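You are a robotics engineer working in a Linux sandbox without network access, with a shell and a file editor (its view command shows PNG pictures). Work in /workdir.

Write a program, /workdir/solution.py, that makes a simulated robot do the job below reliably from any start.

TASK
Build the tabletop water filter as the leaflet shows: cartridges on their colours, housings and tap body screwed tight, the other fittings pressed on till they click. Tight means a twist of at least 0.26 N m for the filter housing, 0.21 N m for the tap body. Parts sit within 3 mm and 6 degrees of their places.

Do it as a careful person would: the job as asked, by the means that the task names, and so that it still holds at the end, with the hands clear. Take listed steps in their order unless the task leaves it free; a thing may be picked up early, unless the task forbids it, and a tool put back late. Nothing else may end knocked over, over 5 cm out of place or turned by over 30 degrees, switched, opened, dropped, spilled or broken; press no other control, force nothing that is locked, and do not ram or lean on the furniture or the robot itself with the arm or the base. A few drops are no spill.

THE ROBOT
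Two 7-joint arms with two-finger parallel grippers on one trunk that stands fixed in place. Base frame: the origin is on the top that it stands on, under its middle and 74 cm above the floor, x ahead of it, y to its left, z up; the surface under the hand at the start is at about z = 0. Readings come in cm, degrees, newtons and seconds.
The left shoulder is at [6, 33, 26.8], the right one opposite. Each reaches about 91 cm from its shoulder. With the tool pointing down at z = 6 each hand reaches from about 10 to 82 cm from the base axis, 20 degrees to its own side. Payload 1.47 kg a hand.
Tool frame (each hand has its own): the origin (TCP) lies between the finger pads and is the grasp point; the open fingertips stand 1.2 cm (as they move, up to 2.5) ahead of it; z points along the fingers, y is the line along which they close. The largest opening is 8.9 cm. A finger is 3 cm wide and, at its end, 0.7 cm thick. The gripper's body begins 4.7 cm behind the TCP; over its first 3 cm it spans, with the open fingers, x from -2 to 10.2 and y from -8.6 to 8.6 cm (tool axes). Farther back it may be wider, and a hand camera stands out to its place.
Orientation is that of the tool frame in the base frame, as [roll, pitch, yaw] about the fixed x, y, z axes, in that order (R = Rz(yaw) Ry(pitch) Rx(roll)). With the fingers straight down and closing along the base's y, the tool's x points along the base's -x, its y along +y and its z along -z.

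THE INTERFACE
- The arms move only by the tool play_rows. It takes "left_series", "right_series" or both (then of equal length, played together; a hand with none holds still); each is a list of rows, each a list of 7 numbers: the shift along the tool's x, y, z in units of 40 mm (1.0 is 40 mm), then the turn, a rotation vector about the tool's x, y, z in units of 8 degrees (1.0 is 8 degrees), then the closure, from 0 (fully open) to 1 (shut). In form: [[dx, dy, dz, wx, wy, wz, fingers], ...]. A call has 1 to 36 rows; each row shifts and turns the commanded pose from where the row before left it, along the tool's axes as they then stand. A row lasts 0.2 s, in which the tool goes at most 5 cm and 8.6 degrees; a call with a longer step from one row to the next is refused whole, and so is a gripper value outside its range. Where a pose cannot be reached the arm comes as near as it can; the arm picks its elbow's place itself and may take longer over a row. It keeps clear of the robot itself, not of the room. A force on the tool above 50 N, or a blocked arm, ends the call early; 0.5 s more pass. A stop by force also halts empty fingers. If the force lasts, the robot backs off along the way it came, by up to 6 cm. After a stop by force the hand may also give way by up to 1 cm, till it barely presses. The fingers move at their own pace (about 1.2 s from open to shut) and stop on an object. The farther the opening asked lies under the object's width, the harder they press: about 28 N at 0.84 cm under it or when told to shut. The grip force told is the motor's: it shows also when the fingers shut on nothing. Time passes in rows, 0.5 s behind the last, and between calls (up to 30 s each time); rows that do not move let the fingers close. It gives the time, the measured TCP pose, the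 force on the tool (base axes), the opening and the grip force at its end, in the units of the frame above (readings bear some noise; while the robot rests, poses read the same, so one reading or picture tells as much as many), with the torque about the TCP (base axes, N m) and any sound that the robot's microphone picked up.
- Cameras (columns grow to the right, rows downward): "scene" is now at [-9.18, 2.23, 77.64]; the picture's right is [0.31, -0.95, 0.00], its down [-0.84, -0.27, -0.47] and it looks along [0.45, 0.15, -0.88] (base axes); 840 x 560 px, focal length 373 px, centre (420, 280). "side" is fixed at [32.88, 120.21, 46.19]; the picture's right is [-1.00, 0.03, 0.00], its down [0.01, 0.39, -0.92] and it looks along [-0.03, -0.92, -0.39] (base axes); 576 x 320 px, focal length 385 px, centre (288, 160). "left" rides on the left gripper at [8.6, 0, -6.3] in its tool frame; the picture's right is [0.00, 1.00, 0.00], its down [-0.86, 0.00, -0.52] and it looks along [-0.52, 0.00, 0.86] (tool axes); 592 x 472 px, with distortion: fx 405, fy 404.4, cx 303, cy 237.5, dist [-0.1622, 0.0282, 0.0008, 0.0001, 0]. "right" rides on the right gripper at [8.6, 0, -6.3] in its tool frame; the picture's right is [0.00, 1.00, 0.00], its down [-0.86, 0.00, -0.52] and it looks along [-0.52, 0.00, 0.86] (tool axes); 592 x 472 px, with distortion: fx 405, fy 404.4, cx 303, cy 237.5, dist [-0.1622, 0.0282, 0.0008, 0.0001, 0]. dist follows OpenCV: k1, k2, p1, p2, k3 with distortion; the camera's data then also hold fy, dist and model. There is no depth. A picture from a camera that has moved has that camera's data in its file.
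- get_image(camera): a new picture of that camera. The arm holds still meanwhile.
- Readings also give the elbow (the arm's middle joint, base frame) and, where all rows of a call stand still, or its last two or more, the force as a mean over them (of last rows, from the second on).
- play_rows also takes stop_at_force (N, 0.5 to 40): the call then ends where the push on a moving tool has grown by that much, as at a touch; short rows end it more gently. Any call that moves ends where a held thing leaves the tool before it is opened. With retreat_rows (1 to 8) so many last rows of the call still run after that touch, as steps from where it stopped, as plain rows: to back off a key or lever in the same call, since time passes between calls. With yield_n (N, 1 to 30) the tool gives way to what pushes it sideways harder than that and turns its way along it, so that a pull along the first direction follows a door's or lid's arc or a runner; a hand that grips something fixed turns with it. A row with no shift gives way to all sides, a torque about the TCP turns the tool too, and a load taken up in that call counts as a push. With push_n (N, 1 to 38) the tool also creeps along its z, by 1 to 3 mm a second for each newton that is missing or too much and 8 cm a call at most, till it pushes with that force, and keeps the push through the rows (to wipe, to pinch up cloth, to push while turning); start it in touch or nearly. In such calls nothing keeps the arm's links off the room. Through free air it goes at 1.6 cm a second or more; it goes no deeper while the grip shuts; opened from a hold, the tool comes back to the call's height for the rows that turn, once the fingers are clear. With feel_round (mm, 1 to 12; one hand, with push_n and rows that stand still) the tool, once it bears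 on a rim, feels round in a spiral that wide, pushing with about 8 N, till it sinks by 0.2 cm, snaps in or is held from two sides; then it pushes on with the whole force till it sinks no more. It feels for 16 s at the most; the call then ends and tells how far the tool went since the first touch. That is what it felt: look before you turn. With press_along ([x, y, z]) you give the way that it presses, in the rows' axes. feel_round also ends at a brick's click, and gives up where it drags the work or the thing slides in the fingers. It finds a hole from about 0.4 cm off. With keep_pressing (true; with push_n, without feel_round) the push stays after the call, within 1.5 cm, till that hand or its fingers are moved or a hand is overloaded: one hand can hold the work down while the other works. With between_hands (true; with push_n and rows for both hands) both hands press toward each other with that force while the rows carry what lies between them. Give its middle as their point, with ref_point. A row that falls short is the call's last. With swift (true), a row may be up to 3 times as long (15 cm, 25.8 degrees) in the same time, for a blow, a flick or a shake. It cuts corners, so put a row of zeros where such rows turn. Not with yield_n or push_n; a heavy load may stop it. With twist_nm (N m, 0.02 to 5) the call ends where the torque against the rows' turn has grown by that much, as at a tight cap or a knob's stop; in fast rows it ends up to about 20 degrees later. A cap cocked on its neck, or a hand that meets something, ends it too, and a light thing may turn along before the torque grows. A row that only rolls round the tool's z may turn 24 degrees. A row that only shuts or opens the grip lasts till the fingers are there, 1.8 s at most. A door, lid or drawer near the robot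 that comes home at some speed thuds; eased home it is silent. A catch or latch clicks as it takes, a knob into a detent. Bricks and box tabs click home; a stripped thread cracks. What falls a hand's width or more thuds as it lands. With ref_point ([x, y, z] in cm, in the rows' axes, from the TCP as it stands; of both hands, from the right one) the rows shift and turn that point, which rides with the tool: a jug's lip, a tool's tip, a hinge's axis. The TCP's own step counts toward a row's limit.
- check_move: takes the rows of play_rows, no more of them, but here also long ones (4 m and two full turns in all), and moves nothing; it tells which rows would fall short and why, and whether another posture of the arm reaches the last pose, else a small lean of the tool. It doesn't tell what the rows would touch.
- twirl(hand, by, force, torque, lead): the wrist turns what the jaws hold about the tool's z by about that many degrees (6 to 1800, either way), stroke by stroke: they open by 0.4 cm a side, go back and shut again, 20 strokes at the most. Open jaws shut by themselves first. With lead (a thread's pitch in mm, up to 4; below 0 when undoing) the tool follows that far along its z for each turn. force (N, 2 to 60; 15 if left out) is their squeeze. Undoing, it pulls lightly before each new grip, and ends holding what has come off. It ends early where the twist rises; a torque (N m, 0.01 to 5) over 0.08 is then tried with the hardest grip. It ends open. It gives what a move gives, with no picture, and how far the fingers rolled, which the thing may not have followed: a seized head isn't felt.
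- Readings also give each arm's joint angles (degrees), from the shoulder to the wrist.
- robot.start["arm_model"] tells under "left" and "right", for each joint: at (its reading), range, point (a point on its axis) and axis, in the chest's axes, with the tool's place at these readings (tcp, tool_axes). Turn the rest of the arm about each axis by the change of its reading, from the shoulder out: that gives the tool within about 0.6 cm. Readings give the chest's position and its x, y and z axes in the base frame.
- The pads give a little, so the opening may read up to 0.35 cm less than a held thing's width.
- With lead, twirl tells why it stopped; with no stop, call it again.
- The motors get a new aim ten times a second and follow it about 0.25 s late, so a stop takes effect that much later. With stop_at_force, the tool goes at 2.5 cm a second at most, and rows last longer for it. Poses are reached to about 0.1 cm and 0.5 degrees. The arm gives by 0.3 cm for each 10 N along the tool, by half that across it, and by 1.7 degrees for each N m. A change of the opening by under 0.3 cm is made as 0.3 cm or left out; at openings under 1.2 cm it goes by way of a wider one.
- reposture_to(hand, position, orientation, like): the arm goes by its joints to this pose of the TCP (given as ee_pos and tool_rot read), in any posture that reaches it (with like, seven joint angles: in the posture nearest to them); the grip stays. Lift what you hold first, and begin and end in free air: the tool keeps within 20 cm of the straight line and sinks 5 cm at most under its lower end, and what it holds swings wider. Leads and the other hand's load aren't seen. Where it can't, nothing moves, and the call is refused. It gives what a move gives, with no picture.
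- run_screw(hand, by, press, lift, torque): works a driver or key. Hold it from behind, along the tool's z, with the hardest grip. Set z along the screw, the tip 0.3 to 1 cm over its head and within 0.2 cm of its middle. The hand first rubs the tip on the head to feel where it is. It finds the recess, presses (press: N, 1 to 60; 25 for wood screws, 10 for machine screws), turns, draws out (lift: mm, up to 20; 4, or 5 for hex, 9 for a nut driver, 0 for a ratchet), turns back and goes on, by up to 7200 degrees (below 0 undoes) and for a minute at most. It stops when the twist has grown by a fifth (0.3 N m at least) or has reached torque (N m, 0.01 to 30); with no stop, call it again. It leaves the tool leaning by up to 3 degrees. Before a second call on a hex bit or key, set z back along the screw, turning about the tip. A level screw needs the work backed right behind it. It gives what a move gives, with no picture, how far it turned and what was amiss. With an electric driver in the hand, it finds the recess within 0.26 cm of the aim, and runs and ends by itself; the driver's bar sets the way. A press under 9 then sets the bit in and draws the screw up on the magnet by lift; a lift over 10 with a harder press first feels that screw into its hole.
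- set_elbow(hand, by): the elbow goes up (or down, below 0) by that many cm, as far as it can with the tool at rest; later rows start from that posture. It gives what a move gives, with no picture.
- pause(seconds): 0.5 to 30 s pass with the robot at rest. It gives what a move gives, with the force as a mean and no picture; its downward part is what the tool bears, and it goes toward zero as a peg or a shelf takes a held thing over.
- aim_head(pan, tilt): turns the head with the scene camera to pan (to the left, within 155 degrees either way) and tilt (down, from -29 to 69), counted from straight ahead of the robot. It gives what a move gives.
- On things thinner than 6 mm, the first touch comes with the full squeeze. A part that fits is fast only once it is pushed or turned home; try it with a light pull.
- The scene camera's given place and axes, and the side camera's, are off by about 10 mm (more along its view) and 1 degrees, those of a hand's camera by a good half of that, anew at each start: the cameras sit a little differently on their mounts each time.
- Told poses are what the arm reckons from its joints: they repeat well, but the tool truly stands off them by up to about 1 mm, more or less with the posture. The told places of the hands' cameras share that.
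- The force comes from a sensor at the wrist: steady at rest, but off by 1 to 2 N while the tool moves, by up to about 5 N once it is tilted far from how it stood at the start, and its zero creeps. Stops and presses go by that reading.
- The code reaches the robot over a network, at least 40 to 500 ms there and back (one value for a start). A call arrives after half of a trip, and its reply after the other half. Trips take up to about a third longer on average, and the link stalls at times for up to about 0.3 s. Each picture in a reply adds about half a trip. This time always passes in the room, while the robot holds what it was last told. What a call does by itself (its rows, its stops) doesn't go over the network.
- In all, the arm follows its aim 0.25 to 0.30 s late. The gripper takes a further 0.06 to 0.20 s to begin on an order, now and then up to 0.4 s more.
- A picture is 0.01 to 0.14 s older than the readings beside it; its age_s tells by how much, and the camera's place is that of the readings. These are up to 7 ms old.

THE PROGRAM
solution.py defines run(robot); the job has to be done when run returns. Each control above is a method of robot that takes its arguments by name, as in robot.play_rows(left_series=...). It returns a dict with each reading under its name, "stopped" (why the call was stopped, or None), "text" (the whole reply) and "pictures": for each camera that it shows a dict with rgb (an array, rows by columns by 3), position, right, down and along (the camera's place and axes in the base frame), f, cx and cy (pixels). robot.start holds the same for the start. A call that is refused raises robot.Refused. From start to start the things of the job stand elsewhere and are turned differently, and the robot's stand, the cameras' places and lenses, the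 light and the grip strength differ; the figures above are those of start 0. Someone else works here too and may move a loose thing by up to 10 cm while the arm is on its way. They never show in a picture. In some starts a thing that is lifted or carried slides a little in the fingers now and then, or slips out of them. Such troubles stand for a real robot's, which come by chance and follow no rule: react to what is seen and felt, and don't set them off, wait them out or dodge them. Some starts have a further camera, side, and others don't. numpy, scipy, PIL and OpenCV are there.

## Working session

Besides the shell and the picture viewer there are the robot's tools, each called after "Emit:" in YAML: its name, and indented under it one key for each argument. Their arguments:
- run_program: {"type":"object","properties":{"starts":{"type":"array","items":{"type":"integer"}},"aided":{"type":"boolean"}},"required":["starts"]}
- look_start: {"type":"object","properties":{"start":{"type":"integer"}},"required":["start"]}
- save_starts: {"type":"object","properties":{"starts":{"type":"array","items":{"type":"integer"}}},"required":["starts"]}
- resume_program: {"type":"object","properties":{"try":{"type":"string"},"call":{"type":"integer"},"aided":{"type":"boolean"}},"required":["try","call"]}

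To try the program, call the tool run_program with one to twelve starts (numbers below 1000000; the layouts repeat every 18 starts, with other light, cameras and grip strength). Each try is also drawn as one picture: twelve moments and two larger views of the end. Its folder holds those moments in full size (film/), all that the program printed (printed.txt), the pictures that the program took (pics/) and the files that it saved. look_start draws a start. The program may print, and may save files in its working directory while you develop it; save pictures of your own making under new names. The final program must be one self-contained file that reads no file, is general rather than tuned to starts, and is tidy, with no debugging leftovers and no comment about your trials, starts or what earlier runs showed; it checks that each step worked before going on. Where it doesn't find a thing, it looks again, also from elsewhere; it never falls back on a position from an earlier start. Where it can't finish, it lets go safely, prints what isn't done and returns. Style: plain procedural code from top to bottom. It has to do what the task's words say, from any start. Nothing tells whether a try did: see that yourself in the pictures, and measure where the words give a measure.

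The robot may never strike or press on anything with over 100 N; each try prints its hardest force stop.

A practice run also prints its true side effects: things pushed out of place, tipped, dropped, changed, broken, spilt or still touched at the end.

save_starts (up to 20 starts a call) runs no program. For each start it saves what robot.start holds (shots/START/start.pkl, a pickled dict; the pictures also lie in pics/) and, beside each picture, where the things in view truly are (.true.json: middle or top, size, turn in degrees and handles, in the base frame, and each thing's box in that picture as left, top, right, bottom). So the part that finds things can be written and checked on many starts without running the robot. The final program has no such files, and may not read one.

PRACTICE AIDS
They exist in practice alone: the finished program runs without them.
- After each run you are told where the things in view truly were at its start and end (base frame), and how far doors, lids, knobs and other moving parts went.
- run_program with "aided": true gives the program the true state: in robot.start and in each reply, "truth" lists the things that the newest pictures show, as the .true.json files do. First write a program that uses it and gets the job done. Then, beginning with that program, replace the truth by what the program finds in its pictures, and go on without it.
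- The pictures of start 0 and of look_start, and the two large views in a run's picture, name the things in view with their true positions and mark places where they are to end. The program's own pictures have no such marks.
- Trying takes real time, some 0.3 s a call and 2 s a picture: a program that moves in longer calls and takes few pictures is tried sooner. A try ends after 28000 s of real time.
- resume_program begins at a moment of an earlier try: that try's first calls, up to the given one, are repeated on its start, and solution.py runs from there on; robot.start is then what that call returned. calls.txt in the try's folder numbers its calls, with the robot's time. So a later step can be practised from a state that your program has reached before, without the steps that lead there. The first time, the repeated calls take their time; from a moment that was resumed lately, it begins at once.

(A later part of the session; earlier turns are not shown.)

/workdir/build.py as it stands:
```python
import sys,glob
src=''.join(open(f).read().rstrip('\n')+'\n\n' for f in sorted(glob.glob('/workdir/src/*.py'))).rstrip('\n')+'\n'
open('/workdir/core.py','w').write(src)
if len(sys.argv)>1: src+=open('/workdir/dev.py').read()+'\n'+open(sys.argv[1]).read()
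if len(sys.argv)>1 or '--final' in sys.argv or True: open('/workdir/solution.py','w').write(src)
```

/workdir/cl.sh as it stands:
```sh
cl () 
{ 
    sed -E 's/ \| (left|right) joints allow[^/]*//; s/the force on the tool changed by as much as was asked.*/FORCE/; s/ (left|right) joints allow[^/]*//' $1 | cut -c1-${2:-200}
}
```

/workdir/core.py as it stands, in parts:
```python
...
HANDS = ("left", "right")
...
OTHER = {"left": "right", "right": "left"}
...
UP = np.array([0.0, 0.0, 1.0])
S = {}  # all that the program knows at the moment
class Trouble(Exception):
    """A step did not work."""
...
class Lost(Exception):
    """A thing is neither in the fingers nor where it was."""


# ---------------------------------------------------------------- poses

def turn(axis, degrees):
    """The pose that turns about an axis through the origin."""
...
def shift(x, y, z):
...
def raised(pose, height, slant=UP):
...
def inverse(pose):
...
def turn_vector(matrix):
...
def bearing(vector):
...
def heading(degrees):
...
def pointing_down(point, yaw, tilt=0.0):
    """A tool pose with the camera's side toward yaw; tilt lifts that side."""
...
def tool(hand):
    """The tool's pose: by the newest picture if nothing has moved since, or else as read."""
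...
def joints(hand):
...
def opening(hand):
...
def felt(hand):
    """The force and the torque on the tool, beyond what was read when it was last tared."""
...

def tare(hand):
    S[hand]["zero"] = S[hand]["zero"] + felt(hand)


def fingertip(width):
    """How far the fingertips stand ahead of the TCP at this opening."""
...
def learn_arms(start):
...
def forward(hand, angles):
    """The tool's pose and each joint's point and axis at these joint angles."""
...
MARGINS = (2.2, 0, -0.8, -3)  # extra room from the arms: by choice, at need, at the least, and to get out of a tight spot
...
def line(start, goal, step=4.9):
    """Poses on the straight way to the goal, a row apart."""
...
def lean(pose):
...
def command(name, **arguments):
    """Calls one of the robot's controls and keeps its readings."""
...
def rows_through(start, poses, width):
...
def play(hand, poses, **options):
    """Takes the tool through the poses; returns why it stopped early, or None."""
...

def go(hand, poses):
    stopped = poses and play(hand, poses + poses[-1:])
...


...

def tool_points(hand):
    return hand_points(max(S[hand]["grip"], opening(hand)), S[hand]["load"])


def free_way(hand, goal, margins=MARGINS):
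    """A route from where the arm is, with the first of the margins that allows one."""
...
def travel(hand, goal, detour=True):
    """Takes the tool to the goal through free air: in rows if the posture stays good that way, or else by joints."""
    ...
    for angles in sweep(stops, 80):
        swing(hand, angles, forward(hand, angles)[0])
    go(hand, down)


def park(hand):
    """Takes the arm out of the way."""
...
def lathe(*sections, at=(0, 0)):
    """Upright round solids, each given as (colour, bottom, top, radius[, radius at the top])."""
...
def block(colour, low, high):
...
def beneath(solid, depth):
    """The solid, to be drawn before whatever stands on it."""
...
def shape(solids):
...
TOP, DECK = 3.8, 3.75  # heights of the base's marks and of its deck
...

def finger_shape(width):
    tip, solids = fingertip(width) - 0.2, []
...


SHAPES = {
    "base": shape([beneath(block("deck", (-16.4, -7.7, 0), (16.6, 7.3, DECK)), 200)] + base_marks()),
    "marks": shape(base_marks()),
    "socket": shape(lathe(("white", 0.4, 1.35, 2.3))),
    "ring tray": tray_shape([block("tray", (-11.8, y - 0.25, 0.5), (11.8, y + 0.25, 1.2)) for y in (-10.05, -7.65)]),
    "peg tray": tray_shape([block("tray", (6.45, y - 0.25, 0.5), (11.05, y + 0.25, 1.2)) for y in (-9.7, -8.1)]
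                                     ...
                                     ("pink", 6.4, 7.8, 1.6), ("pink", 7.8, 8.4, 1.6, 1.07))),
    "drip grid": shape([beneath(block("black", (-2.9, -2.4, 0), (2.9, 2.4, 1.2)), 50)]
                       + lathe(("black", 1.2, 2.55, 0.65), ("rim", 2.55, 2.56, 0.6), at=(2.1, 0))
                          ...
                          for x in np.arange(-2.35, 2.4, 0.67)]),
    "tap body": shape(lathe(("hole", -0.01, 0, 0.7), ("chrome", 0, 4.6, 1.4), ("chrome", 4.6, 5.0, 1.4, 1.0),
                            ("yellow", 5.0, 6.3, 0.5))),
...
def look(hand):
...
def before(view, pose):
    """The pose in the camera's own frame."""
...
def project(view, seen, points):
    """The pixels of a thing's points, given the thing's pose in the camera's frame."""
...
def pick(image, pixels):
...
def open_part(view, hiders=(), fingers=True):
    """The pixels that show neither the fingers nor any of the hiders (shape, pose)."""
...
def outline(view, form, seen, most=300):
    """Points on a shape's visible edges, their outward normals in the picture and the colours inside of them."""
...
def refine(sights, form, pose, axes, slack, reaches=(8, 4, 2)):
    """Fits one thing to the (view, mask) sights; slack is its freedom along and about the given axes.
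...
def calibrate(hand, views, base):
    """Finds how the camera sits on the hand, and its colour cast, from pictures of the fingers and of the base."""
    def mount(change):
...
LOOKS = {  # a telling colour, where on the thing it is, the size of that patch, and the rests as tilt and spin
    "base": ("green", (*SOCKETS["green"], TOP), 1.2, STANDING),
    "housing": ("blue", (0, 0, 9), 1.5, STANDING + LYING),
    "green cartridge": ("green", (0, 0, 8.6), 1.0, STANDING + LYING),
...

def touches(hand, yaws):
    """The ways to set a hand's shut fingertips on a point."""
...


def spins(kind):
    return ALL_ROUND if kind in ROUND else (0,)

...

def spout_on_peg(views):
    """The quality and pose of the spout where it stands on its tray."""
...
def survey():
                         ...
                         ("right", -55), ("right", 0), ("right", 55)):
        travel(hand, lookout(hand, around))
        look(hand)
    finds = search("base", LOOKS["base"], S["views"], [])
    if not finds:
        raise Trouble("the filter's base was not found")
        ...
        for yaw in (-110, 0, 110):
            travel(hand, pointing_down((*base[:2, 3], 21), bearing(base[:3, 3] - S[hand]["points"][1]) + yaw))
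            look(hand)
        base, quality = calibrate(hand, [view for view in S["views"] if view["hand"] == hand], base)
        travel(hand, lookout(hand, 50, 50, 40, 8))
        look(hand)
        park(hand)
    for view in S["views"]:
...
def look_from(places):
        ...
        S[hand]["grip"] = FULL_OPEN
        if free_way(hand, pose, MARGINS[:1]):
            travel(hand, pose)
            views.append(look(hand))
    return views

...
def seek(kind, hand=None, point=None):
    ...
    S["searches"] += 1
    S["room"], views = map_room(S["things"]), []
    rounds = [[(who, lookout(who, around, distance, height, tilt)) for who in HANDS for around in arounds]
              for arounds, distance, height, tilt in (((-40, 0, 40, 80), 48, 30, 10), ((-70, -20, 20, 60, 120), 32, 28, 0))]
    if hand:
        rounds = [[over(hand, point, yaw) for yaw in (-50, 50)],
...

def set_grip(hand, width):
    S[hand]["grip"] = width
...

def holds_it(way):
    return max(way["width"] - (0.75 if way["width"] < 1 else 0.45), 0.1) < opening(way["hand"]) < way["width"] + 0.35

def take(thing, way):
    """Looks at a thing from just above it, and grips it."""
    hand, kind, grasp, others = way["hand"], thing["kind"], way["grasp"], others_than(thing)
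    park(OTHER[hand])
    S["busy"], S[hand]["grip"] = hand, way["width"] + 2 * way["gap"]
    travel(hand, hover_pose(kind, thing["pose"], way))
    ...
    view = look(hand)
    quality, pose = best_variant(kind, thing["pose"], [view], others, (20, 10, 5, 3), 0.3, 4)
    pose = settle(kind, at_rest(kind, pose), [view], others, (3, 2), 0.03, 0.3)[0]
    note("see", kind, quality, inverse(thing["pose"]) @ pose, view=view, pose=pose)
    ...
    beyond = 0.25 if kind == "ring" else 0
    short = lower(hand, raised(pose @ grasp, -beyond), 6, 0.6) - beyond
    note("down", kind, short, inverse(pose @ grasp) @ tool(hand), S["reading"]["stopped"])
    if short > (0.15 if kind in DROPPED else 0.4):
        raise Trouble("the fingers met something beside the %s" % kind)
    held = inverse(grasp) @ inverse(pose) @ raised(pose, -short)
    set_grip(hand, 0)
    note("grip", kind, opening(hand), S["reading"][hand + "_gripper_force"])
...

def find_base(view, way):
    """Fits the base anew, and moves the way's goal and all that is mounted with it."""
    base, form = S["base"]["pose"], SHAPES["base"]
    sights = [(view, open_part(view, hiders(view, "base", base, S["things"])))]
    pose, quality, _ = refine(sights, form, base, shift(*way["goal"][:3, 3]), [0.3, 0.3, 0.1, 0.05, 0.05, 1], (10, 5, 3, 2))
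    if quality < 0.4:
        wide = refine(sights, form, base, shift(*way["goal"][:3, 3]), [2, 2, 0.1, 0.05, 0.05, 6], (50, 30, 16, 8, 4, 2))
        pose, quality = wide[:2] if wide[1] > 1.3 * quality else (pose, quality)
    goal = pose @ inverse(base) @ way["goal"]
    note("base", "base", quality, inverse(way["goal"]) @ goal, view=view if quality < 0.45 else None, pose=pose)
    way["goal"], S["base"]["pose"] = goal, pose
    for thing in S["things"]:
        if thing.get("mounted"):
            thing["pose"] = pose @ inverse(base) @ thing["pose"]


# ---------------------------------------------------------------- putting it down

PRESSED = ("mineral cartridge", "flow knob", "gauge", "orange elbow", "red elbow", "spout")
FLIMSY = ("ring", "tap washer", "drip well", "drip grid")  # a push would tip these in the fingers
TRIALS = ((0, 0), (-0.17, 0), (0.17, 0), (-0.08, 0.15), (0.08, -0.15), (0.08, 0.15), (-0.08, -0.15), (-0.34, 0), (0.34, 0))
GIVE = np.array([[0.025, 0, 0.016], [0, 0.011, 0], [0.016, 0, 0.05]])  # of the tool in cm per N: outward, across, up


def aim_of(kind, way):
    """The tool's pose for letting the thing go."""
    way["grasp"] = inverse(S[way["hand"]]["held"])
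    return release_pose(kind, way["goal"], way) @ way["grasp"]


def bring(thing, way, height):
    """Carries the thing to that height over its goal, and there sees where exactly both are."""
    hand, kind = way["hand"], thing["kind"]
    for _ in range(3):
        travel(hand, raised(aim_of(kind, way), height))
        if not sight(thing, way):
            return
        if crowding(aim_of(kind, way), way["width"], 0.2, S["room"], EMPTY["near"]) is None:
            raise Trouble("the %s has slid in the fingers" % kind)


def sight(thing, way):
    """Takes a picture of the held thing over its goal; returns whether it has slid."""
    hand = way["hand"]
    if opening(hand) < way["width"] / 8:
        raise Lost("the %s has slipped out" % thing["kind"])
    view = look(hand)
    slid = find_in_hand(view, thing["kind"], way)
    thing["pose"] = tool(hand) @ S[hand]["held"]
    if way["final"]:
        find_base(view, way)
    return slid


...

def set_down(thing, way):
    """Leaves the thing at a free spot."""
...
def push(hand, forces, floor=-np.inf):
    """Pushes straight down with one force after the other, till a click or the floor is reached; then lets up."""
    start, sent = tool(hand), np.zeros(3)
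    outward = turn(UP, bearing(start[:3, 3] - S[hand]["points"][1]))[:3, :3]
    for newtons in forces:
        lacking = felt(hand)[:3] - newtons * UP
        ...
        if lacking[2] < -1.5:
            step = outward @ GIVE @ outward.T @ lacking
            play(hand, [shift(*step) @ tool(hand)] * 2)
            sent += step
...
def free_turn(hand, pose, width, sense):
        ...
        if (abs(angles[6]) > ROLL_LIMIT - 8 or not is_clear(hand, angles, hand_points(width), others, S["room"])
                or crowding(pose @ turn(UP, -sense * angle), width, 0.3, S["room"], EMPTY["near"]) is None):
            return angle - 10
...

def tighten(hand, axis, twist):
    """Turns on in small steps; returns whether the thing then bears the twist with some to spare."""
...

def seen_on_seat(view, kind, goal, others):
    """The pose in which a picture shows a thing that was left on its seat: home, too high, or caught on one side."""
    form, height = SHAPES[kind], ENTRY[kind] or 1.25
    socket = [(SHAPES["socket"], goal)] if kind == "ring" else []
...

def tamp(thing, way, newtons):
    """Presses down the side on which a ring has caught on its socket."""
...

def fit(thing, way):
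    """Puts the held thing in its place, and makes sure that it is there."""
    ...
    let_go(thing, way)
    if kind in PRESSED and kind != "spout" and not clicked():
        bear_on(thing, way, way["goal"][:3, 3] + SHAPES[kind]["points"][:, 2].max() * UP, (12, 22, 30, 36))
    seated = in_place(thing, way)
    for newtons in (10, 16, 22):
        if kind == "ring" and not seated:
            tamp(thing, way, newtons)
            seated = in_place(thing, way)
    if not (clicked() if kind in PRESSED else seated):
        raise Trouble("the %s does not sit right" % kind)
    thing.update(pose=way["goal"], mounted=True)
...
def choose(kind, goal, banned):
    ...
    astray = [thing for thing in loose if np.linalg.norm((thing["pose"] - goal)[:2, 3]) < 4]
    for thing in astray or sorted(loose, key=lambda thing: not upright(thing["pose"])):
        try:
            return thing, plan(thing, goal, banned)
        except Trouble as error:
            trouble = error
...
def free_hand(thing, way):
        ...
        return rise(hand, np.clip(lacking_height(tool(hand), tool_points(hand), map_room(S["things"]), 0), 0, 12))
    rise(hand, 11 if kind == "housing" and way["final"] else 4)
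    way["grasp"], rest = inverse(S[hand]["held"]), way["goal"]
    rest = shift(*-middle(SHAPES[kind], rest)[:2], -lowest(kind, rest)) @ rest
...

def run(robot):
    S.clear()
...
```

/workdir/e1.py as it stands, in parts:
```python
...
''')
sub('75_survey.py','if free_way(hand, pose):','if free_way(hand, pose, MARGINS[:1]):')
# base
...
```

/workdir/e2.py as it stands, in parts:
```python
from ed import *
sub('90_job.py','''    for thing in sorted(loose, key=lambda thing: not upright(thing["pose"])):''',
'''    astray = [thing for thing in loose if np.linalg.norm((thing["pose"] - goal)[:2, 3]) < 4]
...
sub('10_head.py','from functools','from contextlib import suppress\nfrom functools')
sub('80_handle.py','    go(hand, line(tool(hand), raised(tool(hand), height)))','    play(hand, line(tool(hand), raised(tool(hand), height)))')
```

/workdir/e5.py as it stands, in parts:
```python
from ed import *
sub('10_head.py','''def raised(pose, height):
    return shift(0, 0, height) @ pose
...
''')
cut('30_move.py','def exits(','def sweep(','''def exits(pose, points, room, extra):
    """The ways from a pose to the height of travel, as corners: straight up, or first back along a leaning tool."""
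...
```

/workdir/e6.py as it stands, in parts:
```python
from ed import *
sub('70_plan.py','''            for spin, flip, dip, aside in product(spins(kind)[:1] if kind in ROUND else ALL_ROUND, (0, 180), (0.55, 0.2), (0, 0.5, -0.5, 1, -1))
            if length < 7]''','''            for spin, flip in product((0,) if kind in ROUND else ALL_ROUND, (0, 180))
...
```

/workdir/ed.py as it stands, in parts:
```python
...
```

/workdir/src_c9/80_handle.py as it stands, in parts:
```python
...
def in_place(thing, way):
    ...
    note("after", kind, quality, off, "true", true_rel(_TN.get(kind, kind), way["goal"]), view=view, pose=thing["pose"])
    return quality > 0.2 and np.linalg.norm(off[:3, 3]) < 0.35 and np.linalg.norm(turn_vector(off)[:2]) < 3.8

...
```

```bash
cd /workdir && cat > e7.py <<'EOF'
from ed import *
sub('10_head.py','''    """A thing is neither in the fingers nor where it was."""
''','''    """A thing is neither in the fingers nor where it was."""


class Halt(Exception):
    """To go on might do harm."""
''')
# moving
cut('30_move.py','def go(hand, poses):','def tool_points(','''def check_free(hand, stopped):
    """Checks that a move through free air has met nothing."""
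    if stopped:
        S["bumps"] += 1
        raise (Halt if S["bumps"] > 2 else Trouble)("the %s arm has met something" % hand)


def go(hand, poses):
    if poses:
        check_free(hand, play(hand, poses + poses[-1:]))
        if np.linalg.norm(tool(hand)[:3, 3] - poses[-1][:3, 3]) > 0.6:
            raise Trouble("the %s hand did not get there" % hand)


def swing(hand, angles, halvings=3):
    """Takes the arm by its joints to the angles; in shorter swings if the robot finds no way for a long one."""
    pose = forward(hand, angles)[0]
    rotation = Rotation.from_matrix(pose[:3, :3]).as_euler("xyz", degrees=True)
    try:
        reply = command("reposture_to", hand=hand, position=pose[:3, 3].tolist(), orientation=rotation.tolist(),
                        like=angles.tolist())
    except Trouble:
        if not halvings:
            raise
        for stop in ((joints(hand) + angles) / 2, angles):
            swing(hand, stop, halvings - 1)
    else:
        check_free(hand, reply["stopped"])


''')
sub('30_move.py','swing(hand, angles, forward(hand, angles)[0])','swing(hand, angles)')
# shapes
sub('40_shapes.py','''def finger_shape(width):''','''def grid_shape(bottom):
    slits = [block("hole", (x - 0.15, -2.0, 1.19), (x + 0.15, 2.0, 1.2)) for x in np.arange(-2.35, 2.4, 0.67)]
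    return shape([beneath(block("black", (-2.9, -2.4, bottom), (2.9, 2.4, 1.2)), 50)] + [beneath(slit, 25) for slit in slits]
                 + lathe(("black", 1.2, 2.55, 0.65), ("rim", 2.55, 2.56, 0.6), at=(2.1, 0)))


def finger_shape(width):''')
cut('40_shapes.py','    "drip grid": shape(','    "tap body": shape(','''    "drip grid": grid_shape(0),
    "seated drip grid": grid_shape(1.18),
''')
# plan
cut('70_plan.py','def touches(','def spins(','''def touches(kind):
    """The ways to set the shut fingertips on a point of a thing."""
    return [{"cost": abs(tilt) / 2, "width": 0,
             "grasp": pointing_down((0, 0, 0), yaw, tilt) @ shift(1.5 * np.sign(tilt), 0, -fingertip(0))}
            for tilt in FROM_ABOVE for yaw in ((0,) if kind in ROUND else ALL_ROUND)]


''')
# survey
cut('75_survey.py','def spout_on_peg','def spout_on_peg','''def lookouts():
    """Two rounds of further (hand, pose) places from which the table is seen."""
    return [[(hand, lookout(hand, around, distance, height, tilt)) for hand in HANDS for around in arounds]
            for arounds, distance, height, tilt in (((-40, 0, 40, 80), 48, 30, 10), ((-70, -20, 20, 60, 120), 32, 28, 0))]


def visit(hand, pose):
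    """The picture from a place, in a list that is empty if the hand cannot get there."""
    with suppress(Trouble):
        travel(hand, pose)
        return [look(hand)]
    return []


''')
sub('75_survey.py','''        travel(hand, lookout(hand, around))
        look(hand)
    finds = search("base", LOOKS["base"], S["views"], [])
''','''        visit(hand, lookout(hand, around))
    finds = search("base", LOOKS["base"], S["views"], [])
    for places in lookouts():
        finds = finds or search("base", LOOKS["base"], look_from(places), [])
''')
sub('75_survey.py','''            travel(hand, pointing_down((*base[:2, 3], 21), bearing(base[:3, 3] - S[hand]["points"][1]) + yaw))
            look(hand)
        base, quality = calibrate(hand, [view for view in S["views"] if view["hand"] == hand], base)
        travel(hand, lookout(hand, 50, 50, 40, 8))
        look(hand)
''','''            visit(hand, pointing_down((*base[:2, 3], 21), bearing(base[:3, 3] - S[hand]["points"][1]) + yaw))
        base, quality = calibrate(hand, [view for view in S["views"] if view["hand"] == hand], base)
        note("calibrated", hand, quality, finds[0][0])
        visit(hand, lookout(hand, 50, 50, 40, 8))
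''')
sub('75_survey.py','''        if free_way(hand, pose, MARGINS[:1]):
            travel(hand, pose)
            views.append(look(hand))
''','''        views += visit(hand, pose) if free_way(hand, pose, MARGINS[:1]) else []
''')
sub('75_survey.py','''    S["room"], views = map_room(S["things"]), []
    rounds = [[(who, lookout(who, around, distance, height, tilt)) for who in HANDS for around in arounds]
              for arounds, distance, height, tilt in (((-40, 0, 40, 80), 48, 30, 10), ((-70, -20, 20, 60, 120), 32, 28, 0))]
''','''    S["room"], views, rounds = map_room(S["things"]), [], lookouts()
''')
# handle
cut('80_handle.py','def set_grip(','def holds_it(','''GIVE = np.array([[0.025, 0, 0.016], [0, 0.011, 0], [0.016, 0, 0.05]])  # of the tool in cm per N: outward, across, up


def set_grip(hand, width):
    S[hand]["grip"] = width
    command("play_rows", **{hand + "_series": rows_through(np.eye(4), [np.eye(4)], width)})


def rise(hand, height):
    play(hand, line(tool(hand), raised(tool(hand), height)))


def lower(hand, aim, newtons, slow=1.0, slant=UP):
    """Goes over the aim and down to it, slowly on the last stretch, till a touch; returns how far it stays above it."""
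    height = max(tool(hand)[2, 3] - aim[2, 3], 0)
    over, near = raised(aim, height, slant), raised(aim, min(slow, height), slant)
    play(hand, line(tool(hand), over) + line(over, near, 0.5) + line(near, aim, 0.2), stop_at_force=newtons)
    return tool(hand)[2, 3] - aim[2, 3]


def give(hand, force):
    """The shift that takes this force off a tool that bears on something."""
    outward = turn(UP, bearing(tool(hand)[:3, 3] - S[hand]["points"][1]))[:3, :3]
    return outward @ GIVE @ outward.T @ force


''')
sub('80_handle.py','''GIVE = np.array([[0.025, 0, 0.016], [0, 0.011, 0], [0.016, 0, 0.05]])  # of the tool in cm per N: outward, across, up


def aim_of''','''

def aim_of''')
sub('80_handle.py','''    quality, pose = best_variant(kind, thing["pose"], [view], others, (20, 10, 5, 3), 0.3, 4)
''','''    level, tipped = (best_variant(kind, thing["pose"], [view], others, (20, 10, 5, 3), 0.3, slack) for slack in (0.3, 4))
    quality, pose = tipped if tipped[0] > 1.15 * level[0] else level
''')
sub('80_handle.py','''    short = lower(hand, raised(pose @ grasp, -beyond), 6, 0.6) - beyond
''','''    tare(hand)
    short = lower(hand, raised(pose @ grasp, -beyond), 6, 0.6, way["slant"]) - beyond
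''')
sub('80_handle.py','''    held = inverse(grasp) @ inverse(pose) @ raised(pose, -short)
''','''    if felt(hand)[2] > 2:
        play(hand, [shift(*give(hand, felt(hand)[:3] - UP)) @ tool(hand)])
        note("eased", felt(hand), inverse(pose @ grasp) @ tool(hand))
    held = inverse(grasp) @ inverse(pose) @ raised(pose, -short, way["slant"])
''')
cut('80_handle.py','def find_base(','# ---------------------------------------------------------------- putting','''def find_base(view, way):
    """Fits the base anew, and moves the way's goal and all that is mounted with it; returns whether it has shifted."""
    base, form, axes = S["base"]["pose"], SHAPES["base"], shift(*way["goal"][:3, 3])
    sights = [(view, open_part(view, hiders(view, "base", base, S["things"])))]
    pose, quality, _ = refine(sights, form, base, axes, [0.3, 0.3, 0.1, 0.05, 0.05, 1], (10, 5, 3, 2))
    for doubt, offsets in ((0.4, [(0, 0)]), (0.2, product((-8, -4, 0, 4, 8), repeat=2))):
        if quality < doubt:
            wide = max((refine(sights, form, shift(x, y, 0) @ base, axes, [2, 2, 0.1, 0.05, 0.05, 6], (50, 30, 16, 8, 4, 2))
                        for x, y in offsets), key=lambda fit: fit[1])
            pose, quality = wide[:2] if wide[1] > max(1.3 * quality, 0.3) else (pose, quality)
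    change, goal = pose @ inverse(base), way["goal"]
    note("base", "base", quality, inverse(goal) @ change @ goal, view=view if quality < 0.45 else None, pose=pose)
    way["goal"] = change @ goal
    for thing in S["things"]:
        if thing is S["base"] or thing.get("mounted"):
            thing["pose"] = change @ thing["pose"]
    return np.linalg.norm((way["goal"] - goal)[:3, 3]) > 0.6


''')
sub('80_handle.py','''    """Takes a picture of the held thing over its goal; returns whether it has slid."""''','''    """Takes a picture of the held thing over its goal; returns whether either has shifted."""''')
sub('80_handle.py','''    if way["final"]:
        find_base(view, way)
    return slid
''','''    if way["final"] and find_base(view, way):
        S["room"] = map_room(others_than(thing))
        return True
    return slid
''')
sub('80_handle.py','''def set_down(thing, way):''','''def comes_free(thing, way):
    """Lifts the held thing with a light pull; returns whether it came. One that sits fast is left where it is."""
    hand = way["hand"]
    if not play(hand, line(tool(hand), raised(tool(hand), 1.2), 0.15), stop_at_force=10):
        return True
    let_go(thing, way)
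    if thing["kind"] not in PRESSED:
        raise Halt("the %s is stuck" % thing["kind"])
    thing["mounted"] = True
    return False


def set_down(thing, way):''')
sub('80_handle.py','''    start, sent = tool(hand), np.zeros(3)
    outward = turn(UP, bearing(start[:3, 3] - S[hand]["points"][1]))[:3, :3]
''','''    start, sent = tool(hand), np.zeros(3)
''')
sub('80_handle.py','''            step = outward @ GIVE @ outward.T @ lacking
''','''            step = give(hand, lacking)
''')
sub('80_handle.py','crowding(pose @ turn(UP, -sense * angle), width, 0.3, S["room"]','crowding(pose @ turn(UP, -sense * angle), width, 0.45, S["room"]')
cut('80_handle.py','def tighten(','def seen_on_seat(','''def tighten(hand, twist):
    """Turns on in small steps; returns whether the thing then bears the twist with some to spare."""
    start = tool(hand)
    while felt(hand)[5] < 1.2 * twist and turn_vector(inverse(start) @ tool(hand))[2] < 15:
        step = np.clip(5 * (1.5 * twist - felt(hand)[5]), 0.7, 2)
        check_free(hand, play(hand, [tool(hand) @ turn(UP, step)] * 2))
        note("twist", felt(hand)[5], bearing(tool(hand)[:3, 0]), S["heard"])
    return felt(hand)[5] > 1.1 * twist


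def stroke(hand, kind, width, height, axis, pace):
    """Turns the held thing as far as there is room, pressing lightly; returns the angle, and whether the twist rose."""
    start, guard = tool(hand), {"push_n": 5, "twist_nm": 1.3 * SCREWED[kind]}
    span = max(free_turn(hand, pointing_down((*start[:2, 3], height), bearing(start[:3, 0])), width, -1), 20)
    if axis is None:
        stopped = command("play_rows", **{hand + "_series": roll_rows(span, pace, 0)}, **guard)["stopped"]
    else:
        stopped = play(hand, [about(axis, -angle) @ start for angle in np.linspace(0, span, int(span / 8.4) + 2)[1:]], **guard)
    return (bearing(start[:3, 0]) - bearing(tool(hand)[:3, 0]) + 20) % 360 - 20, stopped or felt(hand)[5] > SCREWED[kind]


def grip_anew(hand, width, height, axis):
    """Opens, rolls back and grips again: upright on the axis if that is given, or else giving way to a side force."""
    aside = give(hand, felt(hand)[:3] * (0.5, 0.5, 0))
    set_grip(hand, width + 0.9)
    pose = shift(*aside[:2], height - tool(hand)[2, 3]) @ tool(hand)
    pose = pose if axis is None else pointing_down((*axis[:2], height), bearing(pose[:3, 0]))
    rows = rows_through(tool(hand), line(tool(hand), pose), width + 0.9)
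    rows += roll_rows(-free_turn(hand, pose, width, 1), 23.9, width + 0.9) + roll_rows(0, 1, width + 0.9)
    S[hand]["grip"] = 0
    command("play_rows", **{hand + "_series": rows + roll_rows(0, 1, 0)})


def screw(thing, way):
    """Screws the thing on, stroke by stroke, till it is tight, and watches that it sinks on its thread."""
    hand, kind, width = way["hand"], thing["kind"], way["width"]
    axis, height = (tool(hand) @ S[hand]["held"])[:3, 3], way["goal"][2, 3] + way["tips"] + fingertip(width) + 0.1
    turned = sunk = 0
    while turned < min(400 + 4000 * sunk, 2200):
        start = tool(hand)
        angle, stiff = stroke(hand, kind, width, height, axis, 23.9 if turned < 470 else 8.4)
        turned, sunk = turned + max(angle, 20), sunk + start[2, 3] - tool(hand)[2, 3]
        note("stroke", kind, angle, turned, sunk, (tool(hand) - start)[:3, 3], felt(hand), bool(stiff))
        if stiff and tighten(hand, SCREWED[kind]):
            if sunk < 0.3:
                raise Trouble("the %s has jammed on its thread" % kind)
            return
        grip_anew(hand, width, height, axis)
        axis = None
    raise Trouble("the %s does not come tight" % kind)


def touch(thing, way, point):
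    """Sets the shut fingertips of the better placed hand on a point of a thing in its place; returns that hand."""
    kind, S["deadline"] = thing["kind"], np.inf
    best = next(ways_to_take(kind, shift(*point), touches(kind), S["room"], [], EMPTY["near"]), None)
    if best is None:
        raise Trouble("no fingertip gets at the %s" % kind)
    hand = way["hand"] = S["busy"] = best["hand"]
    aim, S[hand]["grip"] = shift(*point) @ best["grasp"], 0
    park(OTHER[hand])
    travel(hand, raised(aim, 2.5, best["slant"]))
    set_grip(hand, 0)
    tare(hand)
    short = lower(hand, raised(aim, -0.4), 4, 1.8, best["slant"]) - 0.4
    note("bear", kind, hand, short, lean(aim))
    return hand


def press_home(thing, way):
    """Presses on the top of a fitting with the fingertips, harder than a grip can."""
    top = way["goal"][:3, 3] + SHAPES[thing["kind"]]["points"][:, 2].max() * UP
    hand = touch(thing, way, top)
    push(hand, (12, 22, 30, 36), top[2] - 1.5)
    rise(hand, 7)


def wipe_down(thing, way):
    """Wipes outward the side on which a ring has caught on its socket, so that it drops."""
    high_side = heading(bearing(-thing["pose"][:3, 2]))
    hand = touch(thing, way, way["goal"][:3, 3] + 2.5 * high_side + 1.5 * UP)
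    play(hand, [raised(tool(hand), -0.4)] * 2)
    note("wipe", felt(hand))
    play(hand, [shift(*(0.45 * high_side)) @ tool(hand)] * 3)
    rise(hand, 7)


''')
sub('80_handle.py','''    form, height = SHAPES[kind], ENTRY[kind] or 1.25''','''    form, height = SHAPES.get("seated " + kind, SHAPES[kind]), ENTRY[kind] or 1.25''')
cut('80_handle.py','def tamp(','def fit(','')
cut('80_handle.py','''    if kind in PRESSED and kind != "spout" and not clicked():''','''        raise Trouble("the %s does not sit right"''','''    if kind in PRESSED and kind != "spout" and not clicked():
        press_home(thing, way)
    seated = in_place(thing, way)
    for _ in range(4):
        if kind == "ring" and not seated:
            wipe_down(thing, way)
            seated = in_place(thing, way)
    if not (clicked() if kind in PRESSED else seated or kind in SCREWED):
''')
# job
sub('90_job.py','''    for thing in astray or sorted(loose, key=lambda thing: not upright(thing["pose"])):
        try:
            return thing, plan(thing, goal, banned)
''','''    candidates = astray or sorted(loose, key=lambda thing: not upright(thing["pose"]))
    for bans, thing in product((banned, [])[:1 + bool(banned)], candidates):
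        try:
            return thing, plan(thing, goal, bans)
''')
sub('90_job.py','''    rise(hand, 11 if kind == "housing" and way["final"] else 4)
''','''    if not comes_free(thing, way):
        return
    rise(hand, 10 if kind == "housing" and way["final"] else 3)
''')
sub('90_job.py','''        take(thing, way)
        if way["final"]:
''','''        take(thing, way)
        if DECK in supports(thing["kind"], thing["pose"][:3, 3]) and not comes_free(thing, way):
            return
        if way["final"]:
''')
cut('90_job.py','def run(robot):',None,'''def withdraw():
    """Sets down whatever is still held, and takes both arms out of the way."""
    for hand in sorted(HANDS, key=lambda hand: hand != S["busy"]):
        with suppress(Trouble, Lost, Halt):
            if S[hand]["load"] is not None:
                lower(hand, raised(tool(hand), -tool(hand)[2, 3]), 4, 0)
                S[hand]["load"] = None
                set_grip(hand, opening(hand) + 0.8)
                rise(hand, 10)
            S["room"] = map_room(S["things"])
            park(hand)


def run(robot):
    S.clear()
    S.update(robot=robot, reading=robot.start, views=[], fine={}, things=[], heard="", busy=None, bumps=0)
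    learn_arms(robot.start)
    steps = list(STEPS)
    try:
        survey()
        while steps:
            mount(*steps[0])
            steps.pop(0)
    except (Trouble, Lost, Halt) as trouble:
        print("Stopped, because %s. Not done: %s." % (trouble, ", ".join(kind for kind, _ in steps)))
    withdraw()
''')
EOF
python3 e7.py && python3 build.py && python3 -m pyflakes core.py 2>/dev/null | grep -v "undefined name '\(note\|said\|true_rel\|_TN\)'" | head; cat t22.py | head -40; grep -h ' base base ' runs/01[01]*/notes.txt | awk '{print $5}' | sort -n | awk '{a[NR]=$1} END{print a[1],a[2],a[3],a[5],a[10],a[int(NR/4)],a[int(NR/2)],NR}'
```

```text
# whole job on the kinematic stand-in
from t10 import *
import fake
class F(fake.Fake):
    def play_rows(s,**kw):
        r=super().play_rows(**kw); r['stopped']=None; r['heard']=''; r['text']=''
        for h in HANDS:
            if h+'_series' in kw:
                if kw[h+'_series'][-1][6]>.999: r[h+'_opening']=W[0]
                if 'stop_at_force' in kw: s.t+=.3
                if 'twist_nm' in kw:
                    s.tw+=sum(x[5] for x in kw[h+'_series'])*8
                    if s.tw>1050: s.tw=0; r['stopped']='twist'
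                elif len(kw[h+'_series'])==2 and -kw[h+'_series'][0][2]*4<-.4 and 'stop_at_force' not in kw and W[1]: r['heard']='snap'
        return r
    def reposture_to(s,hand,position,orientation,like):
        s.r=dict(s.r); s.calls+=1; s.t+=1+np.abs(np.array(like)-s.r[hand+'_joint angles']).max()/50; s.sw+=1
        s.r[hand+'_ee_pos']=position; s.r[hand+'_tool_rot']=orientation; s.r[hand+'_joint angles']=like; s.r['stopped']=None; s.r['t']=s.t; return s.r
W=[0,0]
import faulthandler; faulthandler.dump_traceback_later(500,exit=True)
t0=core.take
def take2(thing,way): W[:]=way['width'],thing['kind'] in PRESSED; return t0(thing,way)
core.tighten=lambda *a:True; core.take=take2; core.look=lambda h:None; core.best_variant=lambda k,p,*a:(.8,p); core.settle=lambda k,p,*a:(p,.8,0); core.find_in_hand=lambda *a:False; core.find_base=lambda *a:None; core.in_place=lambda *a:True; core.said=lambda:''
core.note=lambda *a,**k: a[0] in('TROUBLE','LOST','MOVED','bear') and print('  ',*a)
for st in map(int,sys.argv[1:]):
    world(st); L=lg.load(8 if st>11 else 6,st); R=F(core,L[0][2]); R.tw=R.sw=0; R.r['stopped']=None; S.update(robot=R,reading=R.r,fine={},heard=''); S['room']=map_room(S['things'])
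    for h in HANDS: park(h)
    o=''
    for kind,loc in STEPS:
        t=R.t; mount(kind,loc); o+=' %s%.0f'%(kind[:3],R.t-t)
    print(st,o,'total %.0f calls %d swings %d'%(R.t,R.calls,R.sw))
0 0 0 0.03 0.07 0.63 0.70 253
```

```bash
cd /workdir && for d in runs/01[01]_*; do echo -n "$d: "; grep -h ' base base ' $d/notes.txt | awk '{print $5"@"$1}' | sort -n | head -8 | tr '\n' ' '; echo; done; python3 t34.py 10 'drip grid' | cut -c1-150
```

```text
runs/010_start19: 0.68@134 0.68@178 0.72@132 0.72@176 0.76@51 0.77@119 0.78@83 0.79@103 
runs/010_start20: 0.58@173 0.59@215 0.59@69 0.61@123 0.61@131 0.63@67 0.64@81 0.65@73 
runs/010_start21: 0@310 0.16@399 0.32@373 0.39@302 0.43@255 0.46@257 0.47@288 0.55@139 
runs/010_start22: 0.56@54 0.59@64 0.63@80 0.64@58 0.70@68 0.72@119 0.72@84 0.72@85 
runs/011_start23: 0@369 0.03@888 0.04@810 0.04@823 0.05@1120 0.06@844 0.07@861 0.08@1122 
runs/011_start24: 0@362 0.46@344 0.57@54 0.57@94 0.61@176 0.61@221 0.62@289 0.62@58 
runs/011_start25: 0.49@311 0.53@294 0.60@242 0.66@50 0.66@88 0.67@223 0.68@143 0.68@204 
runs/011_start26: 0@281 0.43@264 0.55@215 0.58@79 0.62@158 0.62@89 0.62@93 0.64@83 
10 21 324 drip grid 0.53 [ 0.05  0.14  0.74  9.62 12.19 -0.94] true [-0.01 0.36 0.80 10.0 -91.0] 0.1s
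11 23 373 drip grid 0.61 [ 0.08 -0.1   0.24  0.36  0.97 -0.13] true [-0.02 -0.10 0.30 0 -88.0] 0.1s
11 23 451 drip grid 0.62 [ 0.12  0.09  0.17 -0.4   1.56  0.35] true [-0.07 -0.26 0.30 0 -88.0] 0.1s
11 24 374 drip grid 0.64 [ 0.14 -0.07  0.39 -0.13  1.47  0.17] true [0.04 -0.13 0.30 0 -90.0] 0.1s
11 25 329 drip grid 0.64 [ 0.11  0.16  0.15 -0.54  1.12  0.48] true [0.11 -0.13 0.30 0 -92.0] 0.1s
11 26 291 drip grid 0.65 [-0.02  0.03  0.59 -1.8   0.48  1.61] true [0.06 0.15 0.30 0 -89.0] 0.1s
11 26 309 drip grid 0.68 [ 0.14  0.05  0.85 -1.41 -0.2  -0.02] true [-0.09 0.04 0.30 0 -90.0] 0.1sTraceback (most recent call last):
  File "/workdir/t34.py", line 8, in <module>
    N=[l for l in open(d+'/notes.txt') if l[0].isdigit() and ' after ' in l and any(k in l for k in sys.argv[2:])]
                  ~~~~^^^^^^^^^^^^^^^^
FileNotFoundError: [Errno 2] No such file or directory: 'runs/012_start24/notes.txt'
```

```bash
cd /workdir && cat mont.py | head -20; ls runs/011_start23/o/0369* runs/011_start24/o/0362* runs/011_start26/o/0281* runs/010_start21/o/0310* runs/010_start21/o/0399* runs/010_start21/o/0373*; python3 - <<'EOF'
import cv2,numpy as np
F=['runs/011_start23/o/0369_base.jpg','runs/011_start24/o/0362_base.jpg','runs/011_start26/o/0281_base.jpg','runs/010_start21/o/0310_base.jpg','runs/010_start21/o/0399_base.jpg','runs/010_start21/o/0373_base.jpg']
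I=[cv2.resize(cv2.imread(f),(480,373)) for f in F]
cv2.imwrite('v/a.png',np.vstack([np.hstack(I[:3]),np.hstack(I[3:])]))
EOF
. ./cl.sh; cl runs/011_start26/notes.txt 150 | grep -E '^(27[5-9]|28[0-9]|29[01]) '
```

```text
import sys, cv2, numpy as np
def mont(files,out,cols=2,scale=1.0,labels=True):
    ims=[cv2.imread(f) if isinstance(f,str) else f for f in files]
    ims=[cv2.resize(i,None,fx=scale,fy=scale,interpolation=cv2.INTER_AREA if scale<1 else cv2.INTER_CUBIC) for i in ims]
    h=max(i.shape[0] for i in ims); w=max(i.shape[1] for i in ims)
    rows=(len(ims)+cols-1)//cols
    M=np.zeros((rows*h,cols*w,3),np.uint8)
    for k,i in enumerate(ims):
        r,c=divmod(k,cols); M[r*h:r*h+i.shape[0],c*w:c*w+i.shape[1]]=i
        if labels and isinstance(files[k],str): cv2.putText(M,files[k][-32:],(c*w+3,r*h+12),0,0.4,(0,255,255),1)
    cv2.imwrite(out,M)
if __name__=='__main__':
    mont(sys.argv[4:],sys.argv[1],int(sys.argv[2]),float(sys.argv[3]))
runs/010_start21/o/0310_base.jpg
runs/010_start21/o/0310_held.jpg
runs/010_start21/o/0373_after.jpg
runs/010_start21/o/0373_base.jpg
runs/010_start21/o/0399_base.jpg
runs/010_start21/o/0399_held.jpg
runs/011_start23/o/0369_base.jpg
runs/011_start23/o/0369_held.jpg
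runs/011_start24/o/0362_after.jpg
runs/011_start24/o/0362_base.jpg
runs/011_start26/o/0281_after.jpg
runs/011_start26/o/0281_base.jpg
275 613 push 11 [0.70 0.40 8.30] [-0.03 -0.02 0] 
276 614 push 17 [-2.40 -0.90 16.6] [0.01 -0.03 -0.14] 
277 615 push 22 [2.50 1.30 13.0] [-0.07 -0.03 -0.49] snap
281 619 base base 0 [0 0 0 0 0 0]
281 619 after mineral cartridge 0.52 [0.03 -0.04 0.14 -0.67 -0.06 -0.38] true None
281 619 PLAN drip grid right True 15.0 14.9 1.30 0.80 [35.6 -41.7 0.50]
283 624 see drip grid 0.53 [0.01 0.30 0.31 4.89 2.00 -1.82]
284 627 down drip grid 0.05 [-0.01 -0.07 -0.05 0.18 -0.17 -0.04] None
285 628 grip drip grid 1.31 27.9
287 631 held drip grid 0.35 [-0.01 0.02 -0.02 -0.03 -0.41 -2.37] | 0.37 [0 0.02 -0.01 -0.33 -0.88 -2.42]
287 631 base base 0.77 [-0.04 0.05 -0.04 0 0 -0.08]
288 635 touch drip grid 0.47 [-0.03 0.08] [-0.20 -0.10 0 0.01 -0.02 0.02] 
291 637 base base 0.77 [0.01 -0.02 -0.02 0 0 -0.01]
291 637 after drip grid 0.62 [-0.03 0.04 0.54 -1.60 0.43 1.23] true [0.06 0.15 0.30 0 -89.0]
291 637 TROUBLE the drip grid does not sit right
```

View /workdir/v/a.png

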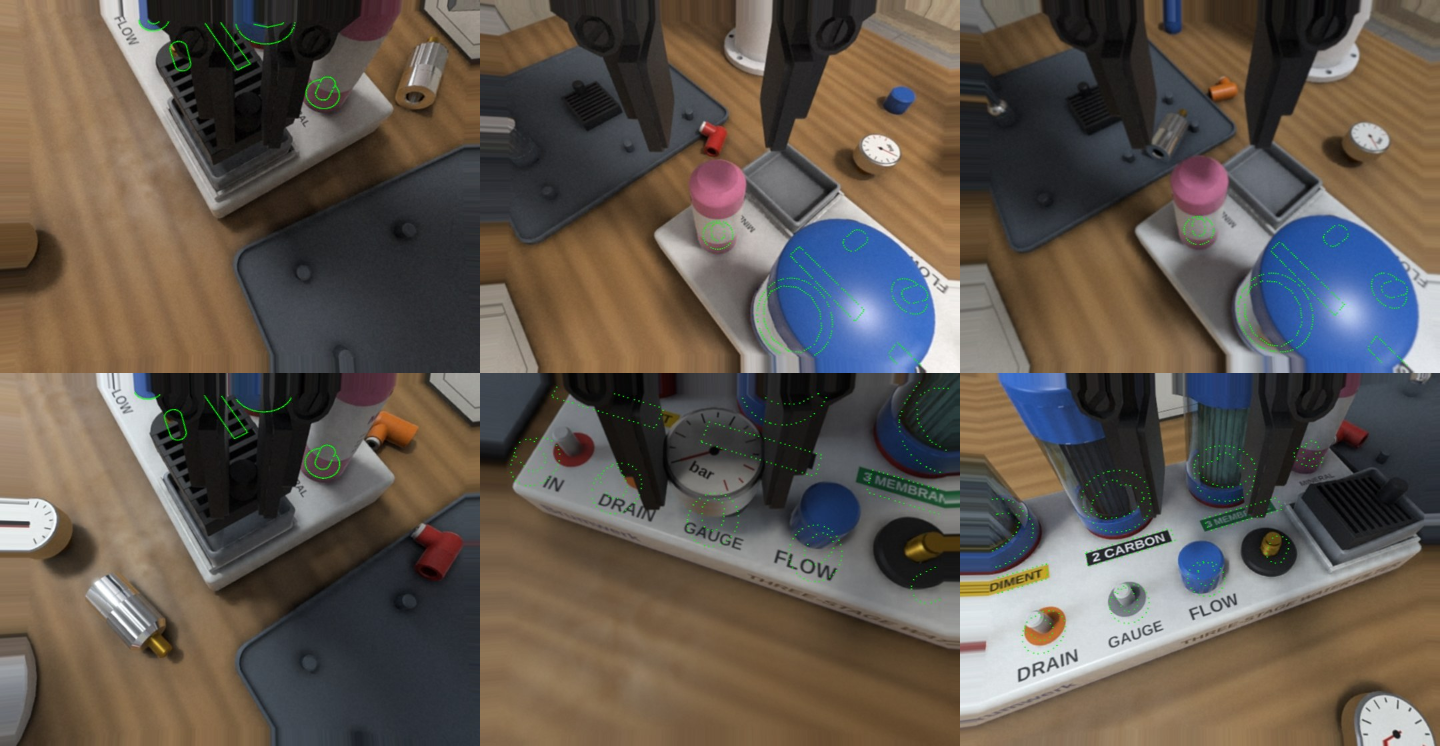

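```bash
cd /workdir && cat > e8.py <<'EOF'
from ed import *
sub('80_handle.py','''    for doubt, offsets in ((0.4, [(0, 0)]), (0.2, product((-8, -4, 0, 4, 8), repeat=2))):
        if quality < doubt:
''','''    shown = pick(sights[0][1], project(view, before(view, base), outline(view, form, before(view, base))[0])).sum()
    for doubt, offsets in ((0.4, [(0, 0)]), (0.25, product((-8, -4, 0, 4, 8), repeat=2))):
        if quality < doubt and shown > 40:
''')
sub('80_handle.py','wide[1] > max(1.3 * quality, 0.3)','wide[1] > max(1.3 * quality, 0.38)')
sub('80_handle.py','''    note("base", "base", quality, inverse''','''    note("base", "base", quality, shown, inverse''')
sub('80_handle.py','''    return quality > 0.2 and np.linalg.norm(off[:3, 3]) < 0.35 and np.linalg.norm(turn_vector(off)[:2]) < 3.8''','''    return (quality > 0.2 and np.linalg.norm(off[:2, 3]) < 0.35 and off[2, 3] < max(0.35, 0.7 * ENTRY[kind])
            and np.linalg.norm(turn_vector(off)[:2]) < 4.5)''')
EOF
python3 e8.py && cat > x/full.py <<'EOF'
def _start(robot):
    robot=_Rec(robot); S.clear(); S.update(robot=robot,reading=robot.start,views=[],fine={},heard='',searches=0,busy=None,things=[],bumps=0)
    return robot
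def _steps(which):
    for k in which:
        kind,loc=STEPS[k]; S['step']=k; S['cap']=min(S['reading']['t']+330,LIMIT); save_state()
        try: mount(kind,loc)
        except Exception as e:
            note('ERROR',kind,repr(e),_tb.format_exc()[-400:] if not isinstance(e,Trouble) else '',said()); print('ERR',kind,repr(e)[:60])
            if any(S[h]['load'] is not None for h in HANDS) or S['bumps'] or S['reading']['t']>LIMIT: return
    S['cap']=1e9; withdraw()
def run(robot):
    t0=_tm.time(); robot=_start(robot); learn_arms(robot.start)
    survey(); note('things',[t['kind'][:5] for t in S['things']])
    _steps(WHICH.get(_ST,range(len(STEPS))))
    print(round(S['reading']['t']),round(_tm.time()-t0),round(_tm.process_time()))
LIMIT=1550
WHICH={}
EOF
python3 build.py && sed -i 's/core.find_base=lambda \*a:None;/core.find_base=lambda *a:None; core.tare=lambda h:None; core.felt=lambda h:np.zeros(6);/; s/fine={},heard=/fine={},bumps=0,heard=/' t22.py && sed -i 's/^core.tighten=lambda \*a:True;/core.tighten=lambda *a:True; core.screw=lambda *a:None;/' t22.py && timeout 560 python3 t22.py 6 13 2>&1 | tail -20 | cut -c1-250
```

```text
6  rin25 rin27 rin17 yel16 bla30 gre18 hou20 hou21 hou45 tap29 dri28 min45 dri20 tap27 flo38 ora74 red81 gau24 spo35 total 631 calls 288 swings 73
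13  rin22 rin19 rin20 yel20 bla20 gre17 hou58 hou33 hou54 tap17 dri22 min40 dri17 tap16 flo37 ora87 red65 gau25 spo20 total 619 calls 281 swings 66
```

```bash
cd /workdir && cp -r src src_c10 && python3 build.py x/full.py && python3 -c "import ast;ast.parse(open('solution.py').read())"
```

```text
(no output)
```

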